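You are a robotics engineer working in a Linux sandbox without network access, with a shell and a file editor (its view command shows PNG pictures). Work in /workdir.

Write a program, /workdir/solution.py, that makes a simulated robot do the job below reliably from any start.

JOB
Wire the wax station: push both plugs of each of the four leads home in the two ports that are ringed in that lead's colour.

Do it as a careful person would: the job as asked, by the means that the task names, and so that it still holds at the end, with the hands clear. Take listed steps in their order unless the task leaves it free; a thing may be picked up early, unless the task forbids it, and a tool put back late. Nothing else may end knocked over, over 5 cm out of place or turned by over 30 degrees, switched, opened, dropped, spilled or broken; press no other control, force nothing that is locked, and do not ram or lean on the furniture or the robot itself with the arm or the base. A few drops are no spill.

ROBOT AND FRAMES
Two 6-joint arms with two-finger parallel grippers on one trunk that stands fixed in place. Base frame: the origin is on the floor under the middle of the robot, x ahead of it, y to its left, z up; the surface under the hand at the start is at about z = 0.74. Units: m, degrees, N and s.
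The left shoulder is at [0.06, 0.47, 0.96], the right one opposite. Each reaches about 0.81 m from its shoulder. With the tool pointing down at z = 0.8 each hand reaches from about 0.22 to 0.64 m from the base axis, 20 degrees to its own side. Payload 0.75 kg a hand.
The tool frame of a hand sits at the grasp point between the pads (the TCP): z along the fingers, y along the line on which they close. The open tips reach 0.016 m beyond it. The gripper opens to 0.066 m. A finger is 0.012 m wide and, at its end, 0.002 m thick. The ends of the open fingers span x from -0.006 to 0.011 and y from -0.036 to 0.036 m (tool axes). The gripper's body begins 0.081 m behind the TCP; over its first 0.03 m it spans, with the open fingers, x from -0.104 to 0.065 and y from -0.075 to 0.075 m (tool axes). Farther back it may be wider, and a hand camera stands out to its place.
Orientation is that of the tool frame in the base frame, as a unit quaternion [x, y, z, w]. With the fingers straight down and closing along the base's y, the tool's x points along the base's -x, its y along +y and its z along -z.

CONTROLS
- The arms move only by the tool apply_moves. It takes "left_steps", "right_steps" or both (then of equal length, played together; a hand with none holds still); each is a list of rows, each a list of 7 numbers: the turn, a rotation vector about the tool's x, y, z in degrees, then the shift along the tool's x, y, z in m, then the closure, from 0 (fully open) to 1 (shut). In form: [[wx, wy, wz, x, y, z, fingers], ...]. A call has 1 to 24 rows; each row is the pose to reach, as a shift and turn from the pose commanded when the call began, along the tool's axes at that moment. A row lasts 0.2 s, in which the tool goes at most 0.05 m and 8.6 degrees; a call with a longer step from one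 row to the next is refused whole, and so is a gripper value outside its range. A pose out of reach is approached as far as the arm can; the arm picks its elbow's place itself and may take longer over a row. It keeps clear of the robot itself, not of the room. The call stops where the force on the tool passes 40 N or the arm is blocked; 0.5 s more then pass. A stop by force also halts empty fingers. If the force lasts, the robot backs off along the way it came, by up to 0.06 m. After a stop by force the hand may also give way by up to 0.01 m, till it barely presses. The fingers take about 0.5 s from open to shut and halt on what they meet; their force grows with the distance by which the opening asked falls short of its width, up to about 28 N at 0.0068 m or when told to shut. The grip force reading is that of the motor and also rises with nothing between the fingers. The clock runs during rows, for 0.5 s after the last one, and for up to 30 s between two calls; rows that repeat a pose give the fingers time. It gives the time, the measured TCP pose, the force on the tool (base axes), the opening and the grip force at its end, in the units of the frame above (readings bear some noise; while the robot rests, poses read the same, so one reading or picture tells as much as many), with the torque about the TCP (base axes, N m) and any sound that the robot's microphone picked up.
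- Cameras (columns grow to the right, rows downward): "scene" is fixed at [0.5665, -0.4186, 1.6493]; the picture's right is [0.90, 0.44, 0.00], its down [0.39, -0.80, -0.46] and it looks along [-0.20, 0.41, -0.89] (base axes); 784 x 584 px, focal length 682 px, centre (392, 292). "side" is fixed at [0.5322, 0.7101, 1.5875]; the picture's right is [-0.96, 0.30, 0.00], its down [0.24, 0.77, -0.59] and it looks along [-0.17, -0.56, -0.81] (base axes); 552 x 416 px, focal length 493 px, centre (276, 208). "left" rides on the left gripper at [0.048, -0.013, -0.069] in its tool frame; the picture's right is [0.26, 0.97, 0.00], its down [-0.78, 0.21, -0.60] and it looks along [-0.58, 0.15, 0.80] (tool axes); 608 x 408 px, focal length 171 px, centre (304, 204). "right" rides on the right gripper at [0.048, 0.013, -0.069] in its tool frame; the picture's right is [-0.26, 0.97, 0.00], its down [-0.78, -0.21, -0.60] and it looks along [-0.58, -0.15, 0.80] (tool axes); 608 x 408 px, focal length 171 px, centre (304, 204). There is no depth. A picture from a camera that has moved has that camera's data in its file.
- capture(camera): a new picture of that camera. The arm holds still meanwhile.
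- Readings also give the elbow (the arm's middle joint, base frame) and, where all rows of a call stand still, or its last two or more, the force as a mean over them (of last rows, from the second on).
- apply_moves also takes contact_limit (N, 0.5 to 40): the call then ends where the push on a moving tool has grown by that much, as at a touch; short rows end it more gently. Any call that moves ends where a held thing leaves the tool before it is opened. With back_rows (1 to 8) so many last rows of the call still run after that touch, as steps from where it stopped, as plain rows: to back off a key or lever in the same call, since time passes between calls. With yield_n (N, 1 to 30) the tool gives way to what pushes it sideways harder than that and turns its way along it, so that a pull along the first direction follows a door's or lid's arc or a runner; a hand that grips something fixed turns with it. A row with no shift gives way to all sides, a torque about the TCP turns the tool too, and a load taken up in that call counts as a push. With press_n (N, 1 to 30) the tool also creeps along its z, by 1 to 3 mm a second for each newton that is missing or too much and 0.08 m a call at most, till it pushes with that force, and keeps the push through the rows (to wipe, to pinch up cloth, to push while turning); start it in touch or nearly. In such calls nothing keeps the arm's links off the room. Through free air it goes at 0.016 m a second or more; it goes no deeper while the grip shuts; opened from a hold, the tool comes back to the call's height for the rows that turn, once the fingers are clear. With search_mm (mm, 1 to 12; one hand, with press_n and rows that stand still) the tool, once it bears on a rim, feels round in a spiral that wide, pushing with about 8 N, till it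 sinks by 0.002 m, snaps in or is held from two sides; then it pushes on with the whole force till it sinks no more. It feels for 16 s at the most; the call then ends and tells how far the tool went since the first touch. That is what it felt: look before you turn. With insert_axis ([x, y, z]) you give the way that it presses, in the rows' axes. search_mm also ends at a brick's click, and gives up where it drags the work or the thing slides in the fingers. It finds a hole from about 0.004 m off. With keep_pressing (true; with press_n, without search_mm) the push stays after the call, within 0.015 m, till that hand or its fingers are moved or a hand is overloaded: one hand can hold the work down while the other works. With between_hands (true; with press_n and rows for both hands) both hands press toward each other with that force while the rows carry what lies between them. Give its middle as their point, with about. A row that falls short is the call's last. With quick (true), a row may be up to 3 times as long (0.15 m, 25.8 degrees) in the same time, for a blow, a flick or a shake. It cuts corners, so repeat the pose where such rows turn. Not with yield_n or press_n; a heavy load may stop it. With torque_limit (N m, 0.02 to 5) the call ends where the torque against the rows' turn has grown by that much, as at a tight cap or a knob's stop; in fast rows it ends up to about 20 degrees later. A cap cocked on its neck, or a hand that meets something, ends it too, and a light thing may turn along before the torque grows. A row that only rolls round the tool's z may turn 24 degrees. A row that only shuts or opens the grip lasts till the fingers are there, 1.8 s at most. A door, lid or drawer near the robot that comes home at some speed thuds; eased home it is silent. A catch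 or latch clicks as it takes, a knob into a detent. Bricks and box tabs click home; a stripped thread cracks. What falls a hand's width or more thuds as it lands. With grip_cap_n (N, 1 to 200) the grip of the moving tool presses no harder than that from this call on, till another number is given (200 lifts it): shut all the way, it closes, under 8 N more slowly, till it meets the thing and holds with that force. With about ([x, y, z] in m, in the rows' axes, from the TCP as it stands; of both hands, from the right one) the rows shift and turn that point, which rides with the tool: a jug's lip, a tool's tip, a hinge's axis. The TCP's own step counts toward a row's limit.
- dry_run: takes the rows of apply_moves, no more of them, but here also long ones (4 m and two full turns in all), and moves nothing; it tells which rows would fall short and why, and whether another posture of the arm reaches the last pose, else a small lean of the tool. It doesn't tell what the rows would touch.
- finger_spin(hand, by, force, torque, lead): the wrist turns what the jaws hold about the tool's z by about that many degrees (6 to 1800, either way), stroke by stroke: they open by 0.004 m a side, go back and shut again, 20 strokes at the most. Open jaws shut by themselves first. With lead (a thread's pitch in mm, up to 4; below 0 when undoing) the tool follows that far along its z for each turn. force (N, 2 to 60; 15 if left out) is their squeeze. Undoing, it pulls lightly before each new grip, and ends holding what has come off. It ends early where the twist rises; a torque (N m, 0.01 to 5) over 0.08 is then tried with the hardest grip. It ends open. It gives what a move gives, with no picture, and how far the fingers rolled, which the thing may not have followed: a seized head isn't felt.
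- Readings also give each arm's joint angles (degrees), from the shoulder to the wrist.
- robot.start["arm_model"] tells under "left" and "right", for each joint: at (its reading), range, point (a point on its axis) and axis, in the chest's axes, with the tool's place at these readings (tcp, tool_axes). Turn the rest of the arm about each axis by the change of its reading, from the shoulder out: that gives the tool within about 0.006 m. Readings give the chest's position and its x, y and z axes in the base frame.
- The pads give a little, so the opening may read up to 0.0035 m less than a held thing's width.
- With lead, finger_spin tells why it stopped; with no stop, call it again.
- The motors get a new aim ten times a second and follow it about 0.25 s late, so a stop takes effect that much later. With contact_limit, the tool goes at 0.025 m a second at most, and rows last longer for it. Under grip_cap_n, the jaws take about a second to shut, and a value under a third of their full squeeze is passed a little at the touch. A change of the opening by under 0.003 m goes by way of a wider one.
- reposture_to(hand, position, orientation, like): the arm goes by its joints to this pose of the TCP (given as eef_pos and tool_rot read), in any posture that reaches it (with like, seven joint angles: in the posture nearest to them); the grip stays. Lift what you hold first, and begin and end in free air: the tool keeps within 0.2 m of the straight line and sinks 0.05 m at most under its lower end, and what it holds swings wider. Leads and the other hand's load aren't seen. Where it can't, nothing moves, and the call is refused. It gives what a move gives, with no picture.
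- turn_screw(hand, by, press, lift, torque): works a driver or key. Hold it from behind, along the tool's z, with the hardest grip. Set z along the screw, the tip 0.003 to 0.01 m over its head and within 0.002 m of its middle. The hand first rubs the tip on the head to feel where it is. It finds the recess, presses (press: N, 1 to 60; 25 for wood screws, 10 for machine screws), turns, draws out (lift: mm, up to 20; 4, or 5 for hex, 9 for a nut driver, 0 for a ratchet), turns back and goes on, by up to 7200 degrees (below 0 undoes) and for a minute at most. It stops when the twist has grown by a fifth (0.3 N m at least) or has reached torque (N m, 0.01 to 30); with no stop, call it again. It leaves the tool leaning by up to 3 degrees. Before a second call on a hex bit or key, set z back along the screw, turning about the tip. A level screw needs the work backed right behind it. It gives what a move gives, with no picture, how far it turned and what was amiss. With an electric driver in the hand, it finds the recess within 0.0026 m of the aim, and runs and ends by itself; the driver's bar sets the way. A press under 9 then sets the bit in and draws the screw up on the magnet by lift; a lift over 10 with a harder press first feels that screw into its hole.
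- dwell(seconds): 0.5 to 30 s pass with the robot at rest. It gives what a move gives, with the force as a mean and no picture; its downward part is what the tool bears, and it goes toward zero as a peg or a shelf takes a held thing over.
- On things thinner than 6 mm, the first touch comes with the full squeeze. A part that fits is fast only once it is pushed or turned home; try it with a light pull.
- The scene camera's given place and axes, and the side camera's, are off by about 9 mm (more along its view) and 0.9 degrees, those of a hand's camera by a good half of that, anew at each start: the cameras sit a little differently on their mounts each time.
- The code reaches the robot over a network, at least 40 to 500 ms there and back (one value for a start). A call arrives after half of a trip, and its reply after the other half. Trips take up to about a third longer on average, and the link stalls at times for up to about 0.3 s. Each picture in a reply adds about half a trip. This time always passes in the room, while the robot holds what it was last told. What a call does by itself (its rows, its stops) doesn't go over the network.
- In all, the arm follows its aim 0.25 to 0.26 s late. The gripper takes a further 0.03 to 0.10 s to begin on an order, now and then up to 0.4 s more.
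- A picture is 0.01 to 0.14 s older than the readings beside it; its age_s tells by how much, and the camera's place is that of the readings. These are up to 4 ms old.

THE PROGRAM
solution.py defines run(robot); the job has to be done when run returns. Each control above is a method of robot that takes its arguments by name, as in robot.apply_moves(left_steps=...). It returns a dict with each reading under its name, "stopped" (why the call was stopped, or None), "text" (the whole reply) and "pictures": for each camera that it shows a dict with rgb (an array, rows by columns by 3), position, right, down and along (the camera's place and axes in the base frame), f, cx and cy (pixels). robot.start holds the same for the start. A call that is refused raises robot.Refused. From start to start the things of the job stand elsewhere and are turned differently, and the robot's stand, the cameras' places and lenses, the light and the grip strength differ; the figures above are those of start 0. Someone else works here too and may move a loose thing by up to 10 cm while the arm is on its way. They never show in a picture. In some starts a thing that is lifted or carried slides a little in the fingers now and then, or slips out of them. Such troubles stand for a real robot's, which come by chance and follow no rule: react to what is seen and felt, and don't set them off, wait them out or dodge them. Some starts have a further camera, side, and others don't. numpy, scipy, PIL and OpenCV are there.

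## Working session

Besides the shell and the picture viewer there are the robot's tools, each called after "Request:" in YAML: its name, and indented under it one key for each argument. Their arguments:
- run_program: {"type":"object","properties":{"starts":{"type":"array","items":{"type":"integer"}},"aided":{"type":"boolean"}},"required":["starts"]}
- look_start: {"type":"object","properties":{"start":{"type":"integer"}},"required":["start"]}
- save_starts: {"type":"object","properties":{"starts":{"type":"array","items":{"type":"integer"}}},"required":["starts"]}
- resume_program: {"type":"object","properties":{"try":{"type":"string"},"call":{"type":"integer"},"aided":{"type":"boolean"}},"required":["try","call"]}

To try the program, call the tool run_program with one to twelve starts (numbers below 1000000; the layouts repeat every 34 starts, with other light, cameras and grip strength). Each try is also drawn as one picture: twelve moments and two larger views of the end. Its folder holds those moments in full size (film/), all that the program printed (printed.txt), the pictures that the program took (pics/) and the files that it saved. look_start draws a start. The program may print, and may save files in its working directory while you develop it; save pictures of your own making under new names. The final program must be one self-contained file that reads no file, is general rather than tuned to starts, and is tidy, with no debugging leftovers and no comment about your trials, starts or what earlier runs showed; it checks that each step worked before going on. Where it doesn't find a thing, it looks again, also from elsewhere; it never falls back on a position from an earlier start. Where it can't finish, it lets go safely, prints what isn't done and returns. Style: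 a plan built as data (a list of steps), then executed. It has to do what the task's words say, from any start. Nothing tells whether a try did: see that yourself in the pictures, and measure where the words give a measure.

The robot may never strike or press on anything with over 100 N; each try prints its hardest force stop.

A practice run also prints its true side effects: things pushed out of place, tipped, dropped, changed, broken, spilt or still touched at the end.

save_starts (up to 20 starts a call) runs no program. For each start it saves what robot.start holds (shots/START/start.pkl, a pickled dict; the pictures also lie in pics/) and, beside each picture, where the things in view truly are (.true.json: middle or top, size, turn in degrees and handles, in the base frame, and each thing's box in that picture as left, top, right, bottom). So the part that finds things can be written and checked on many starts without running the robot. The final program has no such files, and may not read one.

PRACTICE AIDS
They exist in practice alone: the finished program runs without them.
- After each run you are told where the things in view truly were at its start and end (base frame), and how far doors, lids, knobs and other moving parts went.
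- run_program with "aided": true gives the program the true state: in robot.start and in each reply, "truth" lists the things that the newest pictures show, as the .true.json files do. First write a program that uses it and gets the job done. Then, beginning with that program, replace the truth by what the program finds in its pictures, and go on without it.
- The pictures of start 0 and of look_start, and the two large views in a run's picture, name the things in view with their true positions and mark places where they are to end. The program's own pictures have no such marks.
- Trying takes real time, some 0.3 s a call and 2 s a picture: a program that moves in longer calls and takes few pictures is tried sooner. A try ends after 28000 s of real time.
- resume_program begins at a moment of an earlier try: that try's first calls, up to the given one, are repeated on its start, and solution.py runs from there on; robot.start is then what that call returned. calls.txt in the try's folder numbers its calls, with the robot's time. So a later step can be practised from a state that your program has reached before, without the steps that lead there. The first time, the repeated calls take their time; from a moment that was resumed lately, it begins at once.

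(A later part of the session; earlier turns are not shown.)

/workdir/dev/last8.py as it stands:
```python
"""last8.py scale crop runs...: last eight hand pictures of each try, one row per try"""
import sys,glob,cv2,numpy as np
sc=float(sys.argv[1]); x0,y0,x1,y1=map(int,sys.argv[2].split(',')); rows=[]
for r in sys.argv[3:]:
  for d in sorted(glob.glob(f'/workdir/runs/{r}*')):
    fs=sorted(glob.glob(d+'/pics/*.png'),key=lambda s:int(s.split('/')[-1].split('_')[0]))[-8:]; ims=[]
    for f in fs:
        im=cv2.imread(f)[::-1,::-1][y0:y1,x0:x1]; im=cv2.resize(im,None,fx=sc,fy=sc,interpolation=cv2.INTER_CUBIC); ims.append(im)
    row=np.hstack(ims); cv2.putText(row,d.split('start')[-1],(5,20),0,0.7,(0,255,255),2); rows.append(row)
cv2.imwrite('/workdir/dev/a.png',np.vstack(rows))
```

Request:
run_program:
  starts: [221,222,225,226,229,230,231,232,233,236,237,254]

```text
start 221: the program ran to its end; ended at 885 s after 458 calls; force stops 0; side effects: none; picture: runs/024_start221/film.png
truly, at the start (base frame, m): green lead middle [0.302, 0.043, 0.743]; green plug middle [0.356, 0.282, 0.746], turned 167.0 degrees; green plug middle [0.249, -0.197, 0.746], turned -12.0 degrees; red lead middle [0.375, 0.023, 0.743]; red plug middle [0.432, 0.262, 0.746], turned 166.0 degrees; red plug middle [0.32, -0.216, 0.746], turned -13.0 degrees; blue lead middle [0.431, -0.04, 0.742]; blue plug middle [0.485, 0.2, 0.746], turned 165.0 degrees; blue plug middle [0.377, -0.28, 0.746], turned -11.0 degrees; yellow lead middle [0.438, 0.195, 0.743]; yellow plug middle [0.492, 0.437, 0.746], turned -12.0 degrees; yellow plug middle [0.383, -0.046, 0.746], turned 167.0 degrees
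truly, at the end (base frame, m): green lead middle [0.419, -0.115, 0.756]; green plug middle [0.495, 0.023, 0.785], turned 78.0 degrees; green plug middle [0.496, -0.3, 0.785], turned -87.0 degrees; red lead middle [0.437, 0.171, 0.759]; red plug middle [0.496, 0.349, 0.785], turned 93.0 degrees; red plug middle [0.496, 0.078, 0.785], turned -87.0 degrees; blue lead middle [0.374, -0.119, 0.761]; blue plug middle [0.496, -0.034, 0.785], turned -89.0 degrees; blue plug middle [0.496, -0.17, 0.785], turned 88.0 degrees; yellow lead middle [0.414, 0.242, 0.784]; yellow plug middle [0.498, 0.29, 0.785], turned 90.0 degrees; yellow plug middle [0.498, 0.134, 0.785], turned 88.0 degrees
Blue plug, right hand: seat it.
Yellow plug, left hand: lay it.
Blue plug, right hand: seat it.
Green plug, right hand: seat it.
Green plug, left hand: lay it.
Green plug, right hand: seat it.
Yellow plug, left hand: lay it.
Yellow plug, left hand: seat it.
Yellow plug, left hand: seat it.
Red plug, left hand: seat it.
Red plug, right hand: lay it.
Red plug, left hand: seat it.
Step 'seat' failed: the plug does not lie well in the fingers.
Red plug, left hand: lay it.
Red plug, left hand: seat it.
Step 'inspect' failed: a yellow plug is loose.
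Yellow plug, left hand: seat it.
Step 'inspect' failed: a green plug is loose.
Green plug, right hand: seat it.
Done: all eight plugs are home.

start 222: the program ran to its end; ended at 750 s after 327 calls; force stops 0; side effects: none; picture: runs/024_start222/film.png
truly, at the start (base frame, m): green lead middle [0.289, -0.084, 0.743]; green plug middle [0.284, 0.161, 0.746], turned 2.0 degrees; green plug middle [0.288, -0.33, 0.746], turned 180.0 degrees; red lead middle [0.269, 0.11, 0.743]; red plug middle [0.246, 0.354, 0.746], turned -175.0 degrees; red plug middle [0.318, -0.129, 0.747], turned 9.0 degrees; blue lead middle [0.364, -0.026, 0.744]; blue plug middle [0.231, 0.148, 0.747], turned 44.0 degrees; blue plug middle [0.4, -0.263, 0.746], turned -177.0 degrees; yellow lead middle [0.371, 0.16, 0.743]; yellow plug middle [0.351, 0.407, 0.746], turned 6.0 degrees; yellow plug middle [0.392, -0.087, 0.747], turned -161.0 degrees
truly, at the end (base frame, m): green lead middle [0.396, -0.136, 0.77]; green plug middle [0.496, 0.022, 0.785], turned -86.0 degrees; green plug middle [0.495, -0.3, 0.786], turned -98.0 degrees; red lead middle [0.401, 0.23, 0.769]; red plug middle [0.495, 0.35, 0.786], turned 94.0 degrees; red plug middle [0.495, 0.078, 0.786], turned -95.0 degrees; blue lead middle [0.376, -0.08, 0.758]; blue plug middle [0.495, -0.033, 0.785], turned -92.0 degrees; blue plug middle [0.496, -0.169, 0.785], turned -93.0 degrees; yellow lead middle [0.373, 0.214, 0.758]; yellow plug middle [0.498, 0.29, 0.785], turned -89.0 degrees; yellow plug middle [0.498, 0.134, 0.785], turned -86.0 degrees
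Blue plug, right hand: seat it.
Blue plug, right hand: seat it.
Green plug, right hand: seat it.
Green plug, right hand: seat it.
Yellow plug, left hand: seat it.
Yellow plug, left hand: seat it.
Red plug, left hand: seat it.
Red plug, left hand: seat it.
Done: all eight plugs are home.

start 225: the program ran to its end; ended at 1041 s after 539 calls; force stops 0; side effects: none; picture: runs/024_start225/film.png
truly, at the start (base frame, m): green lead middle [0.352, 0.04, 0.743]; green plug middle [0.289, 0.275, 0.746], turned -161.0 degrees; green plug middle [0.415, -0.197, 0.746], turned 15.0 degrees; red lead middle [0.338, 0.275, 0.743]; red plug middle [0.328, 0.521, 0.746], turned 1.0 degrees; red plug middle [0.338, 0.03, 0.747], turned 176.0 degrees; blue lead middle [0.429, -0.036, 0.743]; blue plug middle [0.449, 0.207, 0.747], turned 164.0 degrees; blue plug middle [0.429, -0.282, 0.746], turned -1.0 degrees; yellow lead middle [0.439, 0.186, 0.743]; yellow plug middle [0.379, 0.427, 0.746], turned 14.0 degrees; yellow plug middle [0.494, -0.056, 0.746], turned -172.0 degrees
truly, at the end (base frame, m): green lead middle [0.405, -0.141, 0.761]; green plug middle [0.496, 0.022, 0.785], turned 89.0 degrees; green plug middle [0.496, -0.3, 0.785], turned 91.0 degrees; red lead middle [0.397, 0.202, 0.759]; red plug middle [0.496, 0.35, 0.785], turned -92.0 degrees; red plug middle [0.496, 0.078, 0.785], turned -90.0 degrees; blue lead middle [0.4, -0.157, 0.768]; blue plug middle [0.496, -0.034, 0.785], turned 90.0 degrees; blue plug middle [0.496, -0.17, 0.785], turned -89.0 degrees; yellow lead middle [0.373, 0.198, 0.762]; yellow plug middle [0.498, 0.29, 0.785], turned 1.0 degrees; yellow plug middle [0.498, 0.134, 0.785], turned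 -89.0 degrees
Yellow plug, left hand: seat it.
Yellow plug, left hand: seat it.
Red plug, left hand: seat it.
Red plug, left hand: seat it.
Blue plug, left hand: lay it.
Blue plug, right hand: lay it.
Blue plug, right hand: seat it.
Step 'inspect' failed: a blue plug is loose.
Blue plug, right hand: seat it.
Blue plug, right hand: seat it.
Blue plug, right hand: seat it.
Green plug, right hand: lay it.
Step 'hover' failed: the plug is not where it was.
Green plug, right hand: lay it.
Step 'inspect' failed: a blue port is empty.
Step 'inspect' failed: a blue plug is loose.
Step 'inspect' failed: a red plug is loose.
Red plug, left hand: seat it.
Blue plug, right hand: seat it.
Blue plug, right hand: seat it.
Green plug, right hand: seat it.
Green plug, right hand: seat it.
Step 'inspect' failed: a red plug is loose.
Red plug, left hand: seat it.
Done: all eight plugs are home.

start 226: the program ran to its end; ended at 1020 s after 501 calls; force stops 0; side effects: none; picture: runs/024_start226/film.png
truly, at the start (base frame, m): green lead middle [0.454, -0.051, 0.744]; green plug middle [0.355, 0.163, 0.746], turned 39.0 degrees; green plug middle [0.51, -0.286, 0.746], turned -163.0 degrees; red lead middle [0.449, 0.305, 0.743]; red plug middle [0.405, 0.547, 0.746], turned -170.0 degrees; red plug middle [0.494, 0.063, 0.746], turned 11.0 degrees; blue lead middle [0.427, 0.113, 0.743]; blue plug middle [0.421, 0.358, 0.746], turned -179.0 degrees; blue plug middle [0.429, -0.133, 0.746], turned -1.0 degrees; yellow lead middle [0.407, 0.234, 0.744]; yellow plug middle [0.392, 0.481, 0.746], turned 0.0 degrees; yellow plug middle [0.365, -0.006, 0.746], turned 154.0 degrees
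truly, at the end (base frame, m): green lead middle [0.454, -0.039, 0.769]; green plug middle [0.546, 0.122, 0.785], turned -90.0 degrees; green plug middle [0.546, -0.2, 0.785], turned 90.0 degrees; red lead middle [0.437, 0.325, 0.763]; red plug middle [0.546, 0.45, 0.785], turned -93.0 degrees; red plug middle [0.546, 0.178, 0.785], turned -90.0 degrees; blue lead middle [0.42, 0.001, 0.761]; blue plug middle [0.545, 0.066, 0.786], turned -92.0 degrees; blue plug middle [0.546, -0.07, 0.785], turned -90.0 degrees; yellow lead middle [0.451, 0.251, 0.771]; yellow plug middle [0.548, 0.39, 0.785], turned 91.0 degrees; yellow plug middle [0.548, 0.234, 0.785], turned 90.0 degrees
Green plug, right hand: seat it.
Green plug, left hand: seat it.
Yellow plug, left hand: seat it.
Yellow plug, left hand: lay it.
Yellow plug, left hand: seat it.
Red plug, left hand: seat it.
Red plug, left hand: seat it.
Blue plug, right hand: seat it.
Blue plug, left hand: seat it.
Step 'seat' failed: the lead holds the plug back.
Step 'set_down' failed: the left arm stopped in row 8 (left hand): the held thing left the tool; the commanded pose is now the measured one.
Blue plug, right hand: seat it.
Blue plug, left hand: seat it.
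Step 'inspect' failed: a yellow plug is loose.
Yellow plug, left hand: seat it.
Step 'inspect' failed: a red plug is loose.
Red plug, left hand: seat it.
Step 'inspect' failed: a green plug is loose.
Green plug, left hand: seat it.
Step 'inspect' failed: a green plug is loose.
Green plug, right hand: seat it.
Done: all eight plugs are home.

start 229: the program ran to its end; ended at 591 s after 308 calls; force stops 0; side effects: none; picture: runs/024_start229/film.png
truly, at the start (base frame, m): green lead middle [0.344, -0.143, 0.743]; green plug middle [0.32, 0.102, 0.746], turned -175.0 degrees; green plug middle [0.371, -0.387, 0.746], turned 6.0 degrees; red lead middle [0.424, 0.03, 0.743]; red plug middle [0.381, 0.272, 0.746], turned -170.0 degrees; red plug middle [0.469, -0.212, 0.746], turned 11.0 degrees; blue lead middle [0.375, -0.035, 0.742]; blue plug middle [0.337, 0.208, 0.746], turned -173.0 degrees; blue plug middle [0.414, -0.278, 0.746], turned 10.0 degrees; yellow lead middle [0.47, 0.254, 0.743]; yellow plug middle [0.491, 0.501, 0.746], turned -4.0 degrees; yellow plug middle [0.448, 0.007, 0.746], turned 174.0 degrees
truly, at the end (base frame, m): green lead middle [0.399, -0.142, 0.761]; green plug middle [0.496, 0.022, 0.785], turned 92.0 degrees; red lead middle [0.385, 0.211, 0.761]; red plug middle [0.496, 0.35, 0.785], turned 98.0 degrees; red plug middle [0.496, 0.078, 0.785], turned -89.0 degrees; blue lead middle [0.371, -0.112, 0.762]; blue plug middle [0.496, -0.034, 0.785], turned 139.0 degrees; blue plug middle [0.495, -0.17, 0.786], turned -64.0 degrees; yellow lead middle [0.377, 0.239, 0.767]; yellow plug middle [0.498, 0.29, 0.785], turned 92.0 degrees; yellow plug middle [0.498, 0.134, 0.785], turned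 95.0 degrees
Yellow plug, left hand: seat it.
Red plug, left hand: seat it.
Yellow plug, left hand: seat it.
Red plug, left hand: seat it.
Blue plug, right hand: seat it.
Blue plug, right hand: seat it.
Green plug, right hand: seat it.
Green plug, right hand: seat it.
Step 'inspect' failed: a red plug is loose.
Red plug, left hand: seat it.
Done: all eight plugs are home.

start 230: the program ran to its end; ended at 691 s after 344 calls; force stops 0; side effects: none; picture: runs/024_start230/film.png
truly, at the start (base frame, m): green lead middle [0.261, -0.107, 0.743]; green plug middle [0.282, 0.138, 0.746], turned 175.0 degrees; green plug middle [0.241, -0.352, 0.746], turned -4.0 degrees; red lead middle [0.385, 0.045, 0.743]; red plug middle [0.354, 0.289, 0.746], turned -175.0 degrees; red plug middle [0.432, -0.196, 0.746], turned 10.0 degrees; blue lead middle [0.415, -0.042, 0.743]; blue plug middle [0.372, 0.199, 0.746], turned -174.0 degrees; blue plug middle [0.457, -0.284, 0.746], turned 8.0 degrees; yellow lead middle [0.396, 0.143, 0.744]; yellow plug middle [0.368, 0.389, 0.746], turned -174.0 degrees; yellow plug middle [0.439, -0.099, 0.747], turned 2.0 degrees
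truly, at the end (base frame, m): green lead middle [0.394, -0.144, 0.771]; green plug middle [0.495, 0.022, 0.786], turned -112.0 degrees; green plug middle [0.495, -0.3, 0.786], turned 0.0 degrees; red lead middle [0.385, 0.21, 0.761]; red plug middle [0.496, 0.078, 0.785], turned -78.0 degrees; blue lead middle [0.383, -0.105, 0.766]; blue plug middle [0.495, -0.034, 0.786], turned 90.0 degrees; blue plug middle [0.496, -0.17, 0.786], turned 85.0 degrees; yellow lead middle [0.371, 0.216, 0.76]; yellow plug middle [0.498, 0.29, 0.785], turned 91.0 degrees; yellow plug middle [0.498, 0.135, 0.785], turned -91.0 degrees
Blue plug, right hand: seat it.
Blue plug, right hand: lay it.
Step 'lift' failed: the right arm stopped in row 4 (right hand): the held thing left the tool; the commanded pose is now the measured one.
Blue plug, right hand: seat it.
Blue plug, right hand: seat it.
Green plug, right hand: seat it.
Green plug, right hand: seat it.
Red plug, left hand: seat it.
Red plug, left hand: lay it.
Red plug, left hand: seat it.
Yellow plug, left hand: seat it.
Yellow plug, left hand: seat it.
Done: all eight plugs are home.

start 231: the program ran to its end; ended at 673 s after 307 calls; force stops 0; side effects: none; picture: runs/024_start231/film.png
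truly, at the start (base frame, m): green lead middle [0.272, -0.067, 0.743]; green plug middle [0.277, 0.179, 0.746], turned 179.0 degrees; green plug middle [0.269, -0.313, 0.746], turned 0.0 degrees; red lead middle [0.308, 0.112, 0.743]; red plug middle [0.339, 0.355, 0.746], turned 172.0 degrees; red plug middle [0.279, -0.132, 0.746], turned -7.0 degrees; blue lead middle [0.386, -0.045, 0.742]; blue plug middle [0.359, 0.2, 0.746], turned 175.0 degrees; blue plug middle [0.413, -0.289, 0.746], turned 10.0 degrees; yellow lead middle [0.417, 0.099, 0.743]; yellow plug middle [0.418, 0.345, 0.746], turned -2.0 degrees; yellow plug middle [0.466, -0.136, 0.746], turned -154.0 degrees
truly, at the end (base frame, m): green lead middle [0.396, -0.144, 0.768]; green plug middle [0.495, 0.022, 0.786], turned 136.0 degrees; green plug middle [0.496, -0.3, 0.785], turned 26.0 degrees; red lead middle [0.386, 0.212, 0.76]; red plug middle [0.495, 0.35, 0.785], turned 87.0 degrees; red plug middle [0.496, 0.078, 0.786], turned 72.0 degrees; blue lead middle [0.373, -0.117, 0.76]; blue plug middle [0.496, -0.034, 0.785], turned 108.0 degrees; blue plug middle [0.496, -0.17, 0.785], turned 89.0 degrees; yellow lead middle [0.372, 0.213, 0.761]; yellow plug middle [0.498, 0.29, 0.785], turned 79.0 degrees; yellow plug middle [0.498, 0.134, 0.785], turned -91.0 degrees
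Yellow plug, left hand: seat it.
Yellow plug, left hand: seat it.
Blue plug, right hand: seat it.
Blue plug, right hand: seat it.
Red plug, left hand: seat it.
Step 'seat' failed: the plug cannot be seated as it lies in the fingers.
Red plug, left hand: seat it.
Red plug, left hand: seat it.
Green plug, right hand: seat it.
Green plug, right hand: seat it.
Done: all eight plugs are home.

start 232: the program ran to its end; ended at 544 s after 287 calls; force stops 0; side effects: none; picture: runs/024_start232/film.png
truly, at the start (base frame, m): green lead middle [0.295, -0.072, 0.743]; green plug middle [0.28, 0.174, 0.746], turned -177.0 degrees; green plug middle [0.311, -0.317, 0.746], turned 4.0 degrees; red lead middle [0.386, 0.17, 0.743]; red plug middle [0.328, 0.409, 0.746], turned -167.0 degrees; red plug middle [0.446, -0.068, 0.746], turned 14.0 degrees; blue lead middle [0.368, -0.067, 0.742]; blue plug middle [0.343, 0.178, 0.746], turned -177.0 degrees; blue plug middle [0.392, -0.312, 0.746], turned 7.0 degrees; yellow lead middle [0.471, 0.171, 0.743]; yellow plug middle [0.449, 0.418, 0.746], turned 6.0 degrees; yellow plug middle [0.492, -0.076, 0.746], turned -176.0 degrees
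truly, at the end (base frame, m): green lead middle [0.395, -0.139, 0.763]; green plug middle [0.496, 0.022, 0.786], turned 100.0 degrees; green plug middle [0.496, -0.3, 0.785], turned 44.0 degrees; red lead middle [0.386, 0.209, 0.761]; red plug middle [0.495, 0.35, 0.785], turned 95.0 degrees; red plug middle [0.495, 0.078, 0.786], turned -49.0 degrees; blue lead middle [0.385, -0.099, 0.764]; blue plug middle [0.496, -0.034, 0.785], turned -89.0 degrees; blue plug middle [0.496, -0.17, 0.785], turned 89.0 degrees; yellow lead middle [0.372, 0.205, 0.761]; yellow plug middle [0.498, 0.29, 0.785], turned 90.0 degrees; yellow plug middle [0.498, 0.134, 0.785], turned -91.0 degrees
Yellow plug, left hand: seat it.
Yellow plug, left hand: seat it.
Red plug, left hand: seat it.
Red plug, left hand: seat it.
Blue plug, right hand: seat it.
Blue plug, right hand: seat it.
Green plug, right hand: seat it.
Green plug, right hand: seat it.
Done: all eight plugs are home.

start 233: the program ran to its end; ended at 579 s after 300 calls; force stops 0; side effects: none; picture: runs/024_start233/film.png
truly, at the start (base frame, m): green lead middle [0.259, -0.101, 0.743]; green plug middle [0.256, 0.145, 0.746], turned -180.0 degrees; green plug middle [0.264, -0.346, 0.746], turned 2.0 degrees; red lead middle [0.363, 0.124, 0.743]; red plug middle [0.349, 0.365, 0.746], turned -178.0 degrees; red plug middle [0.456, -0.082, 0.746], turned 51.0 degrees; blue lead middle [0.368, -0.045, 0.743]; blue plug middle [0.334, 0.197, 0.747], turned 1.0 degrees; blue plug middle [0.389, -0.29, 0.746], turned -176.0 degrees; yellow lead middle [0.488, 0.235, 0.743]; yellow plug middle [0.471, 0.483, 0.746], turned 4.0 degrees; yellow plug middle [0.503, -0.012, 0.746],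 turned -177.0 degrees
truly, at the end (base frame, m): green lead middle [0.394, -0.141, 0.764]; green plug middle [0.495, 0.022, 0.786], turned -130.0 degrees; green plug middle [0.495, -0.3, 0.786], turned -73.0 degrees; red lead middle [0.384, 0.209, 0.762]; red plug middle [0.495, 0.349, 0.785], turned 104.0 degrees; red plug middle [0.495, 0.078, 0.786], turned -87.0 degrees; blue lead middle [0.383, -0.101, 0.767]; blue plug middle [0.495, -0.034, 0.786], turned -93.0 degrees; blue plug middle [0.495, -0.17, 0.786], turned 64.0 degrees; yellow lead middle [0.393, 0.164, 0.759]; yellow plug middle [0.498, 0.29, 0.785], turned -56.0 degrees; yellow plug middle [0.498, 0.134, 0.785], turned -85.0 degrees
Yellow plug, left hand: seat it.
Yellow plug, left hand: seat it.
Red plug, left hand: seat it.
Red plug, left hand: seat it.
Blue plug, right hand: seat it.
Blue plug, right hand: seat it.
Green plug, right hand: seat it.
Green plug, right hand: seat it.
Done: all eight plugs are home.

start 236: the program ran to its end; ended at 784 s after 373 calls; force stops 0; side effects: none; picture: runs/024_start236/film.png
truly, at the start (base frame, m): green lead middle [0.249, 0.043, 0.743]; green plug middle [0.254, 0.289, 0.746], turned 178.0 degrees; green plug middle [0.245, -0.203, 0.746], turned 0.0 degrees; red lead middle [0.29, 0.175, 0.743]; red plug middle [0.304, 0.42, 0.746], turned 176.0 degrees; red plug middle [0.278, -0.07, 0.746], turned -2.0 degrees; blue lead middle [0.491, -0.17, 0.742]; blue plug middle [0.472, 0.075, 0.746], turned -178.0 degrees; blue plug middle [0.511, -0.415, 0.746], turned 6.0 degrees; yellow lead middle [0.44, 0.086, 0.743]; yellow plug middle [0.481, 0.331, 0.746], turned -9.0 degrees; yellow plug middle [0.398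, -0.158, 0.746], turned 170.0 degrees
truly, at the end (base frame, m): green lead middle [0.395, -0.143, 0.769]; green plug middle [0.496, 0.022, 0.785], turned -92.0 degrees; green plug middle [0.495, -0.3, 0.786], turned -36.0 degrees; red lead middle [0.384, 0.211, 0.762]; red plug middle [0.496, 0.35, 0.785], turned 95.0 degrees; red plug middle [0.496, 0.078, 0.785], turned -93.0 degrees; blue lead middle [0.372, -0.115, 0.76]; blue plug middle [0.496, -0.034, 0.785], turned -106.0 degrees; blue plug middle [0.496, -0.17, 0.785], turned 86.0 degrees; yellow lead middle [0.375, 0.191, 0.758]; yellow plug middle [0.498, 0.29, 0.785], turned -90.0 degrees; yellow plug middle [0.498, 0.134, 0.785], turned -88.0 degrees
Yellow plug, right hand: lay it.
Blue plug, right hand: lay it.
Yellow plug, left hand: lay it.
Blue plug, right hand: seat it.
Blue plug, right hand: seat it.
Yellow plug, left hand: seat it.
Yellow plug, left hand: seat it.
Red plug, left hand: seat it.
Red plug, left hand: seat it.
Green plug, right hand: seat it.
Green plug, right hand: seat it.
Done: all eight plugs are home.

start 237: the program ran to its end; ended at 687 s after 345 calls; force stops 0; side effects: none; picture: runs/024_start237/film.png
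truly, at the start (base frame, m): green lead middle [0.295, -0.266, 0.743]; green plug middle [0.293, -0.02, 0.746], turned -180.0 degrees; green plug middle [0.298, -0.511, 0.746], turned 1.0 degrees; red lead middle [0.269, 0.019, 0.743]; red plug middle [0.281, 0.264, 0.746], turned 177.0 degrees; red plug middle [0.259, -0.227, 0.746], turned -2.0 degrees; blue lead middle [0.404, -0.211, 0.743]; blue plug middle [0.433, 0.033, 0.746], turned 166.0 degrees; blue plug middle [0.394, -0.457, 0.746], turned -2.0 degrees; yellow lead middle [0.411, 0.081, 0.744]; yellow plug middle [0.381, 0.327, 0.746], turned -174.0 degrees; yellow plug middle [0.443, -0.165, 0.746], turned 6.0 degrees
truly, at the end (base frame, m): green lead middle [0.348, -0.245, 0.762]; green plug middle [0.446, -0.078, 0.785], turned -91.0 degrees; green plug middle [0.445, -0.4, 0.786], turned 84.0 degrees; red lead middle [0.336, 0.111, 0.76]; red plug middle [0.446, 0.25, 0.785], turned 103.0 degrees; red plug middle [0.446, -0.022, 0.785], turned 101.0 degrees; blue lead middle [0.325, -0.229, 0.763]; blue plug middle [0.446, -0.134, 0.785], turned -90.0 degrees; blue plug middle [0.445, -0.27, 0.786], turned 84.0 degrees; yellow lead middle [0.322, 0.121, 0.763]; yellow plug middle [0.448, 0.19, 0.785], turned 90.0 degrees; yellow plug middle [0.448, 0.034, 0.785], turned -90.0 degrees
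Step 'calibrate' failed: not all rings are in sight.
Step 'calibrate' failed: not all rings are in sight.
Yellow plug, left hand: seat it.
Yellow plug, left hand: seat it.
Blue plug, right hand: seat it.
Blue plug, right hand: seat it.
Green plug, right hand: seat it.
Green plug, right hand: seat it.
Red plug, left hand: seat it.
Red plug, right hand: seat it.
Done: all eight plugs are home.

start 254: the program ran to its end; ended at 714 s after 345 calls; force stops 0; side effects: none; picture: runs/024_start254/film.png
truly, at the start (base frame, m): green lead middle [0.378, 0.066, 0.743]; green plug middle [0.441, 0.304, 0.746], turned 165.0 degrees; green plug middle [0.317, -0.172, 0.746], turned -14.0 degrees; red lead middle [0.287, 0.15, 0.743]; red plug middle [0.263, 0.395, 0.746], turned -175.0 degrees; red plug middle [0.313, -0.094, 0.746], turned 6.0 degrees; blue lead middle [0.402, -0.011, 0.743]; blue plug middle [0.452, 0.227, 0.747], turned 175.0 degrees; blue plug middle [0.347, -0.249, 0.746], turned -13.0 degrees; yellow lead middle [0.465, 0.196, 0.743]; yellow plug middle [0.504, 0.44, 0.746], turned -11.0 degrees; yellow plug middle [0.421, -0.047, 0.746], turned 169.0 degrees
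truly, at the end (base frame, m): green lead middle [0.408, -0.157, 0.77]; green plug middle [0.496, 0.022, 0.785], turned 89.0 degrees; green plug middle [0.496, -0.3, 0.786], turned -95.0 degrees; red lead middle [0.386, 0.206, 0.761]; red plug middle [0.496, 0.35, 0.786], turned 100.0 degrees; red plug middle [0.496, 0.078, 0.785], turned 89.0 degrees; blue lead middle [0.373, -0.116, 0.764]; blue plug middle [0.496, -0.034, 0.785], turned -90.0 degrees; blue plug middle [0.496, -0.17, 0.785], turned 90.0 degrees; yellow lead middle [0.37, 0.213, 0.774]; yellow plug middle [0.498, 0.29, 0.785], turned -106.0 degrees; yellow plug middle [0.498, 0.134, 0.785], turned -91.0 degrees
Yellow plug, left hand: lay it.
Yellow plug, left hand: lay it.
Yellow plug, left hand: seat it.
Yellow plug, left hand: seat it.
Red plug, left hand: seat it.
Red plug, left hand: seat it.
Blue plug, right hand: seat it.
Blue plug, right hand: seat it.
Green plug, right hand: seat it.
Green plug, right hand: seat it.
Done: all eight plugs are home.
```

```bash
cd /workdir && ls && ls dev && wc -l src/*.py && python3 dev/last8.py 1.7 250,195,365,315 024_start229 024_start230; python3 dev/br.py 024_start237 | head -80
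```

```text
dev
pics
runs
shots
solution.py
src
src_v14
src_v16
src_v17
src_v20
src_v21
start0
V_005_start0.pkl
V_005_start12.pkl
V_xc.pkl
V_xj.pkl
V_xm.pkl
a.png
b.png
ba.py
ba2.py
base.py
blk.py
br.py
c1.py
cal_005_start0.pkl
cal_005_start12.pkl
cal_xc.pkl
cal_xj.pkl
cal_xm.pkl
cmd.py
cmd2.py
cov.py
cov2.py
design.py
ends.py
exp1.py
exp2.py
exp3.py
exp4.py
fd.py
fills.py
g1.py
g2.py
g3.py
g4.py
grid.py
hook.py
ins.py
k1.py
k2.py
k3.py
k4.py
k5.py
last8.py
lg.py
lib.py
m1.png
m2.png
m3.png
mk.sh
mock.py
mont.py
nw.py
pr.py
resume.py
rev.py
seq.py
solution_011.py
sweep.py
t1.py
t2.py
t3.py
t4.py
t5.py
t6.py
top.py
tow.py
u1.py
v1.py
v2.py
v3.py
vis.py
  164 src/10_geometry.py
  146 src/20_arm.py
  427 src/30_vision.py
  111 src/40_table.py
  229 src/50_planning.py
  468 src/60_job.py
 1545 total
[0 t0 p0] PLAN 
[33 t64 p16] ** Step 'calibrate' failed: not all rings are in sight.
[33 t64 p16] PLAN 
[57 t97 p28] ** Step 'calibrate' failed: not all rings are in sight.
[57 t97 p28] PLAN 
[81 t132 p40] red [457.1 250.6 786.2] 0.2 10
[81 t132 p40] yellow [457.5 190.6 786.3] 0.2 10
[81 t132 p40] yellow [458.3 34.5 786.7] 0.1 10
[81 t132 p40] red [458.5 -21.5 787.] 0.1 12
[81 t132 p40] green [458.7 -77.7 787.4] 0.1 2
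[81 t132 p40] blue [458.6 -133.5 787.8] 0.1 4
[81 t132 p40] blue [458.7 -269.4 788.4] 0.2 13
[81 t132 p40] green [458.8 -399.3 788.8] 0.2 6
[81 t132 p40] [0.9 -0.4 0.4 -1.7 0.7 -1.8] [-1.5 -1.1 4.9] [0.3 -0.2 -0.]
[81 t132 p40] [-0. -0.4 0. 0.4 1. 0.] [-1.8 -2.7 4.6] [-0.1 0.1 0.]
[81 t132 p40] PLAN  b[394, -456, 748]-93 g[297, -511, 748]-90 y[443, -160, 748]-84 r[257, -226, 748]-93 b[432, 34, 747]75 g[293, -24, 749]90 y[378, 323, 748]97 r[278, 261, 748]87
[81 t132 p40] MOVE cost 0.85 y[378, 323, 748]97 port y 0.191 hold [1.3 0. 13.2] tilt 22 roll -8 gap 0.024 seat 0 tail y[443, -160, 748]-84! crowd 0.01
      left hand: seat it.
      p41 fit [2.5 0.6 -0.5] p-2.3 y-0.4 s0.96 S down [-1.1 -0.3 2.9] gap 11.7
[90 t190 p41] towed to [256. 456. 942.] tail y[380, 49, 748]-73?
      p42 fit [0.4 0.2 1.1] p1.9 y1.0 s0.74 ring[0.1 -0.] S 0:-22.3(-0.2,-0.6) 0:-18.2(-0.8,0.3) 0:-15.9(1.0,-0.2) 0:-14.1(0.3,-0.6) 4:-11.1(1.2,0.6) 8:-9.9 12:-6.5 16:-4.2 SNAP 20:0.1 20:0.3 ring[0.3 0.4]
      p43 fit [0.7 0.2 0.2] p-1.1 y-0.4 s0.65 (review)
[110 t222 p44] PLAN  y[416, 28, 748]-62 b[394, -456, 748]-93? g[297, -511, 748]-90? r[257, -226, 748]-93? b[432, 34, 747]75? g[293, -24, 749]90? r[278, 261, 748]87?
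[110 t222 p44] MOVE cost 0.57 y[416, 28, 748]-62 port y 0.034 hold [-1.9 0. 13.3] tilt 22 roll 0 gap 0.024 seat 0 tail None crowd 0.00
      left hand: seat it.
      p45 fit [-1.3 -0.5 0.4] p-1.2 y0.4 s0.80 S down [-0.3 0.3 0.7] gap 11.5
      p46 fit [1.9 0.3 1.5] p-6.0 y0.2 s0.61 ring[0 0.2] S 0:-21.8(-0.0,-0.5) 0:-18.4(0.4,0.3) 0:-16.1(0.2,-0.3) 0:-13.0(0.1,0.8) 4:-9.7(0.9,0.8) 8:-6.8 12:-4.6 16:-2.6 SNAP 20:0.8 20:0.9 ring[0.3 0.2]
      p47 fit [0.7 -0.1 0.3] p-0.8 y0.3 s0.78 (review) (review)
[140 t282 p49] PLAN  b[396, 66, 747]83 b[394, -424, 747]-92 g[297, -511, 748]-90? r[257, -226, 748]-93? g[293, -24, 749]90? r[278, 261, 748]87?
[140 t282 p49] MOVE cost 1.41 b[394, -424, 747]-92 port y -0.269 hold [1.6 0. 14.1] tilt 22 roll 15 gap 0.024 seat -5 tail b[396, 66, 747]83! crowd 0.00
      right hand: seat it.
      p50 fit [1.7 -0.7 1.5] p0.2 y-0.3 s0.98 S down [-0.2 0.5 3.2] gap 11.6
[149 t314 p50] towed to [254. -610. 819.] tail b[354, -133, 747]78?
      p51 fit [-1.1 -0.2 -0.1] p-0.5 y-1.2 s0.69 ring[0 -0.2] S 0:-18.2(-0.6,-0.1) 0:-14.8(-0.0,-0.5) 0:-11.9(-0.4,-0.5) 0:-9.2(-0.2,-0.1) 4:-8.9(-0.1,0.0) 8:-7.9 12:-6.5 16:-5.2 20:-3.1 SNAP 24:-1.0 24:-0.6 ring[0.1 -0.2]
      p52 fit [1.1 -0.2 0.2] p-1.8 y0.5 s0.72 (review)
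[171 t349 p53] PLAN  b[372, -119, 747]70 g[297, -511, 748]-90? r[257, -226, 748]-93? g[293, -24, 749]90? r[278, 261, 748]87?
[171 t349 p53] MOVE cost 0.45 b[372, -119, 747]70 port y -0.134 hold [1.7 0. 13.8] tilt 30 roll 8 gap 0.024 seat 0 tail None crowd 0.00
      right hand: seat it.
      p54 fit [0.5 0.1 0.3] p-0.6 y-0.0 s0.97 S down [2.7 1.6 3.5] gap 11.8
      p55 fit [-1.1 -0.2 1.1] p0.7 y-0.0 s0.73 ring[0 -0.4] S 0:-17.6(0.1,0.2) 0:-15.1(-0.4,-0.5) 0:-12.0(-0.3,-0.8) 0:-9.4(0.3,-0.4) 4:-8.5(0.3,-0.3) 8:-7.8 12:-7.1 16:-5.5 SNAP 20:-1.7 20:-1.4 ring[0.2 -0.2]
      p56 fit [0.7 0.1 0.2] p-0.5 y-0.2 s0.81 (review) (review)
[199 t400 p58] PLAN  r[260, -227, 748]-95 g[292, -19, 747]91 g[296, -510, 747]-89 r[278, 261, 748]87?
[199 t400 p58] MOVE cost 0.12 g[296, -510, 747]-89 port y -0.399 hold [1.2 0. 12.8] tilt 30 roll 0 gap 0.024 seat -20 tail g[292, -19, 747]91 crowd 0.00
      right hand: seat it.
      p59 fit [1. -0.4 0.8] p-0.3 y0.1 s0.94 S down [1.4 0.7 2.3] gap 11.4
[208 t424 p59] towed to [282. -574. 823.] tail g[290, -90, 747]89?
      p60 fit [-0.8 -0.1 0.3] p-1.1 y-1.1 s0.72 ring[0.2 -0.3] S 0:-17.8(-0.6,0.4) 0:-15.3(0.5,-0.7) 0:-11.3(0.1,-0.3) 0:-10.0(0.4,-0.5) 4:-9.4(0.2,-0.3) 8:-8.0 12:-7.5 16:-6.3 20:-5.7 SNAP 24:-2.3 24:-1.8 ring[0.2 0.]
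      p61 fit [0.9 -0.2 0.3] p-1.0 y0.4 s0.80 (review)
[229 t458 p62] PLAN  g[293, -81, 747]87 r[260, -227, 748]-95 r[278, 261, 748]87?
[229 t458 p62] MOVE cost 0.27 g[293, -81, 747]87 port y -0.078 hold [1.7 0. 13.8] tilt 30 roll 8 gap 0.024 seat 0 tail None crowd 0.00
      right hand: seat it.
      p63 fit [0.6 -0.2 -0.4] p-1.3 y-0.5 s0.98 S down [3.3 2.1 3.4] gap 11.7
      p64 fit [-1.2 -0.1 1.7] p2.7 y0.3 s0.77 ring[0 -0.] S 0:-17.5(-0.3,-0.1) 0:-15.4(0.7,0.9) 0:-12.0(-0.5,0.3) 0:-10.4(0.4,0.2) 4:-9.4(0.3,0.3) 8:-8.3 12:-7.2 16:-6.5 SNAP 20:-2.4 20:-1.2 ring[0.3 -0.1]
      p65 fit [0.8 0. 0.2] p-0.3 y0.0 s0.80 (review) (review)
[257 t509 p67] PLAN  r[277, 264, 748]85
[268 t532 p72] PLAN  r[277, 264, 748]85 r[258, -233, 748]-100
[268 t532 p72] MOVE cost 0.01 r[277, 264, 748]85 port y 0.251 hold [1.2 0. 12.8] tilt 30 roll 0 gap 0.024 seat 5 tail r[258, -233, 748]-100 crowd 0.00
      left hand: seat it.
      p73 fit [0.4 0.7 -0.3] p-0.7 y0.5 s0.95 S down [0.3 0. 2.9] gap 11.5
[277 t561 p73] towed to [344. 455. 819.] tail r[284, -28, 748]-97?
      p74 fit [-0.2 0.1 0.8] p1.5 y0.9 s0.70 ring[0.2 0.2] S 0:-17.8(-0.2,0.7) 0:-14.2(0.2,-0.3) 0:-11.8(0.7,0.4) 0:-9.3(-0.5,-0.2) 4:-7.5(1.3,0.3) 8:-7.1 12:-6.0 16:-4.9 20:-1.9 SNAP 24:0.0 24:0.3 ring[0.1 0.3]
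      p75 fit [0.5 0.4 0.3] p-1.3 y-0.8 s0.62 (review)
[298 t594 p76] PLAN  r[291, -138, 748]-73
[298 t594 p76] MOVE cost 0.00 r[291, -138, 748]-73 port y -0.022 hold [1.2 0. 12.8] tilt 30 roll 0 gap 0.024 seat 0 tail None crowd 0.00
      right hand: seat it.
      p77 fit [-1.7 0.3 -0.6] p0.5 y-0.8 s0.95 S down [0.8 -0.3 2.3] gap 11.3
      p78 fit [-0.3 -0.1 0.6] p1.3 y-1.0 s0.80 ring[-0.2 -0.] S 0:-17.7(-1.0,-0.0) 0:-14.7(-0.7,0.5) 0:-12.6(0.6,-0.0) 0:-9.7(-0.2,0.0) 4:-8.3(-0.3,-0.0) 8:-7.3 12:-5.8 SNAP 16:-1.8 16:-1.3 ring[0.1 0.2]
      p79 fit [0.4 0.1 0.2] p0.4 y-0.2 s0.86
[324 t642 p79] PLAN 
      ring[0.4 0.]
      p80 fit [0.9 -0.1 0.3] p-1.1 y-0.1 s0.81 ring[0.2 -0.1]
      p81 fit [1. -0.2 0.3] p-1.2 y0.5 s0.81 ring[-0.1 -0.1]
      p82 fit [0.6 0.1 0.2] p-0.0 y-0.3 s0.84 ring[0.1 0.2]
      p83 fit [0.8 -0. 0.2] p-0.3 y-0.2 s0.80 ring[-0.1 0.]
      p84 fit [0.6 0.1 0.1] p-0.1 y-0.4 s0.85 ring[0.2 0.5]
      p85 fit [0.5 -0. 0.3] p-1.0 y0.3 s0.79 ring[0.3 0.6]
      p86 fit [0.4 0. 0.3] p-0.4 y-0.1 s0.79 ring[0 0.4]
      p87 fit [0.3 0.4 0.3] p-1.4 y-0.4 s0.62
[342 t680 p87] PLAN 
[345 t686 p87] ** Done: all eight plugs are home.
```

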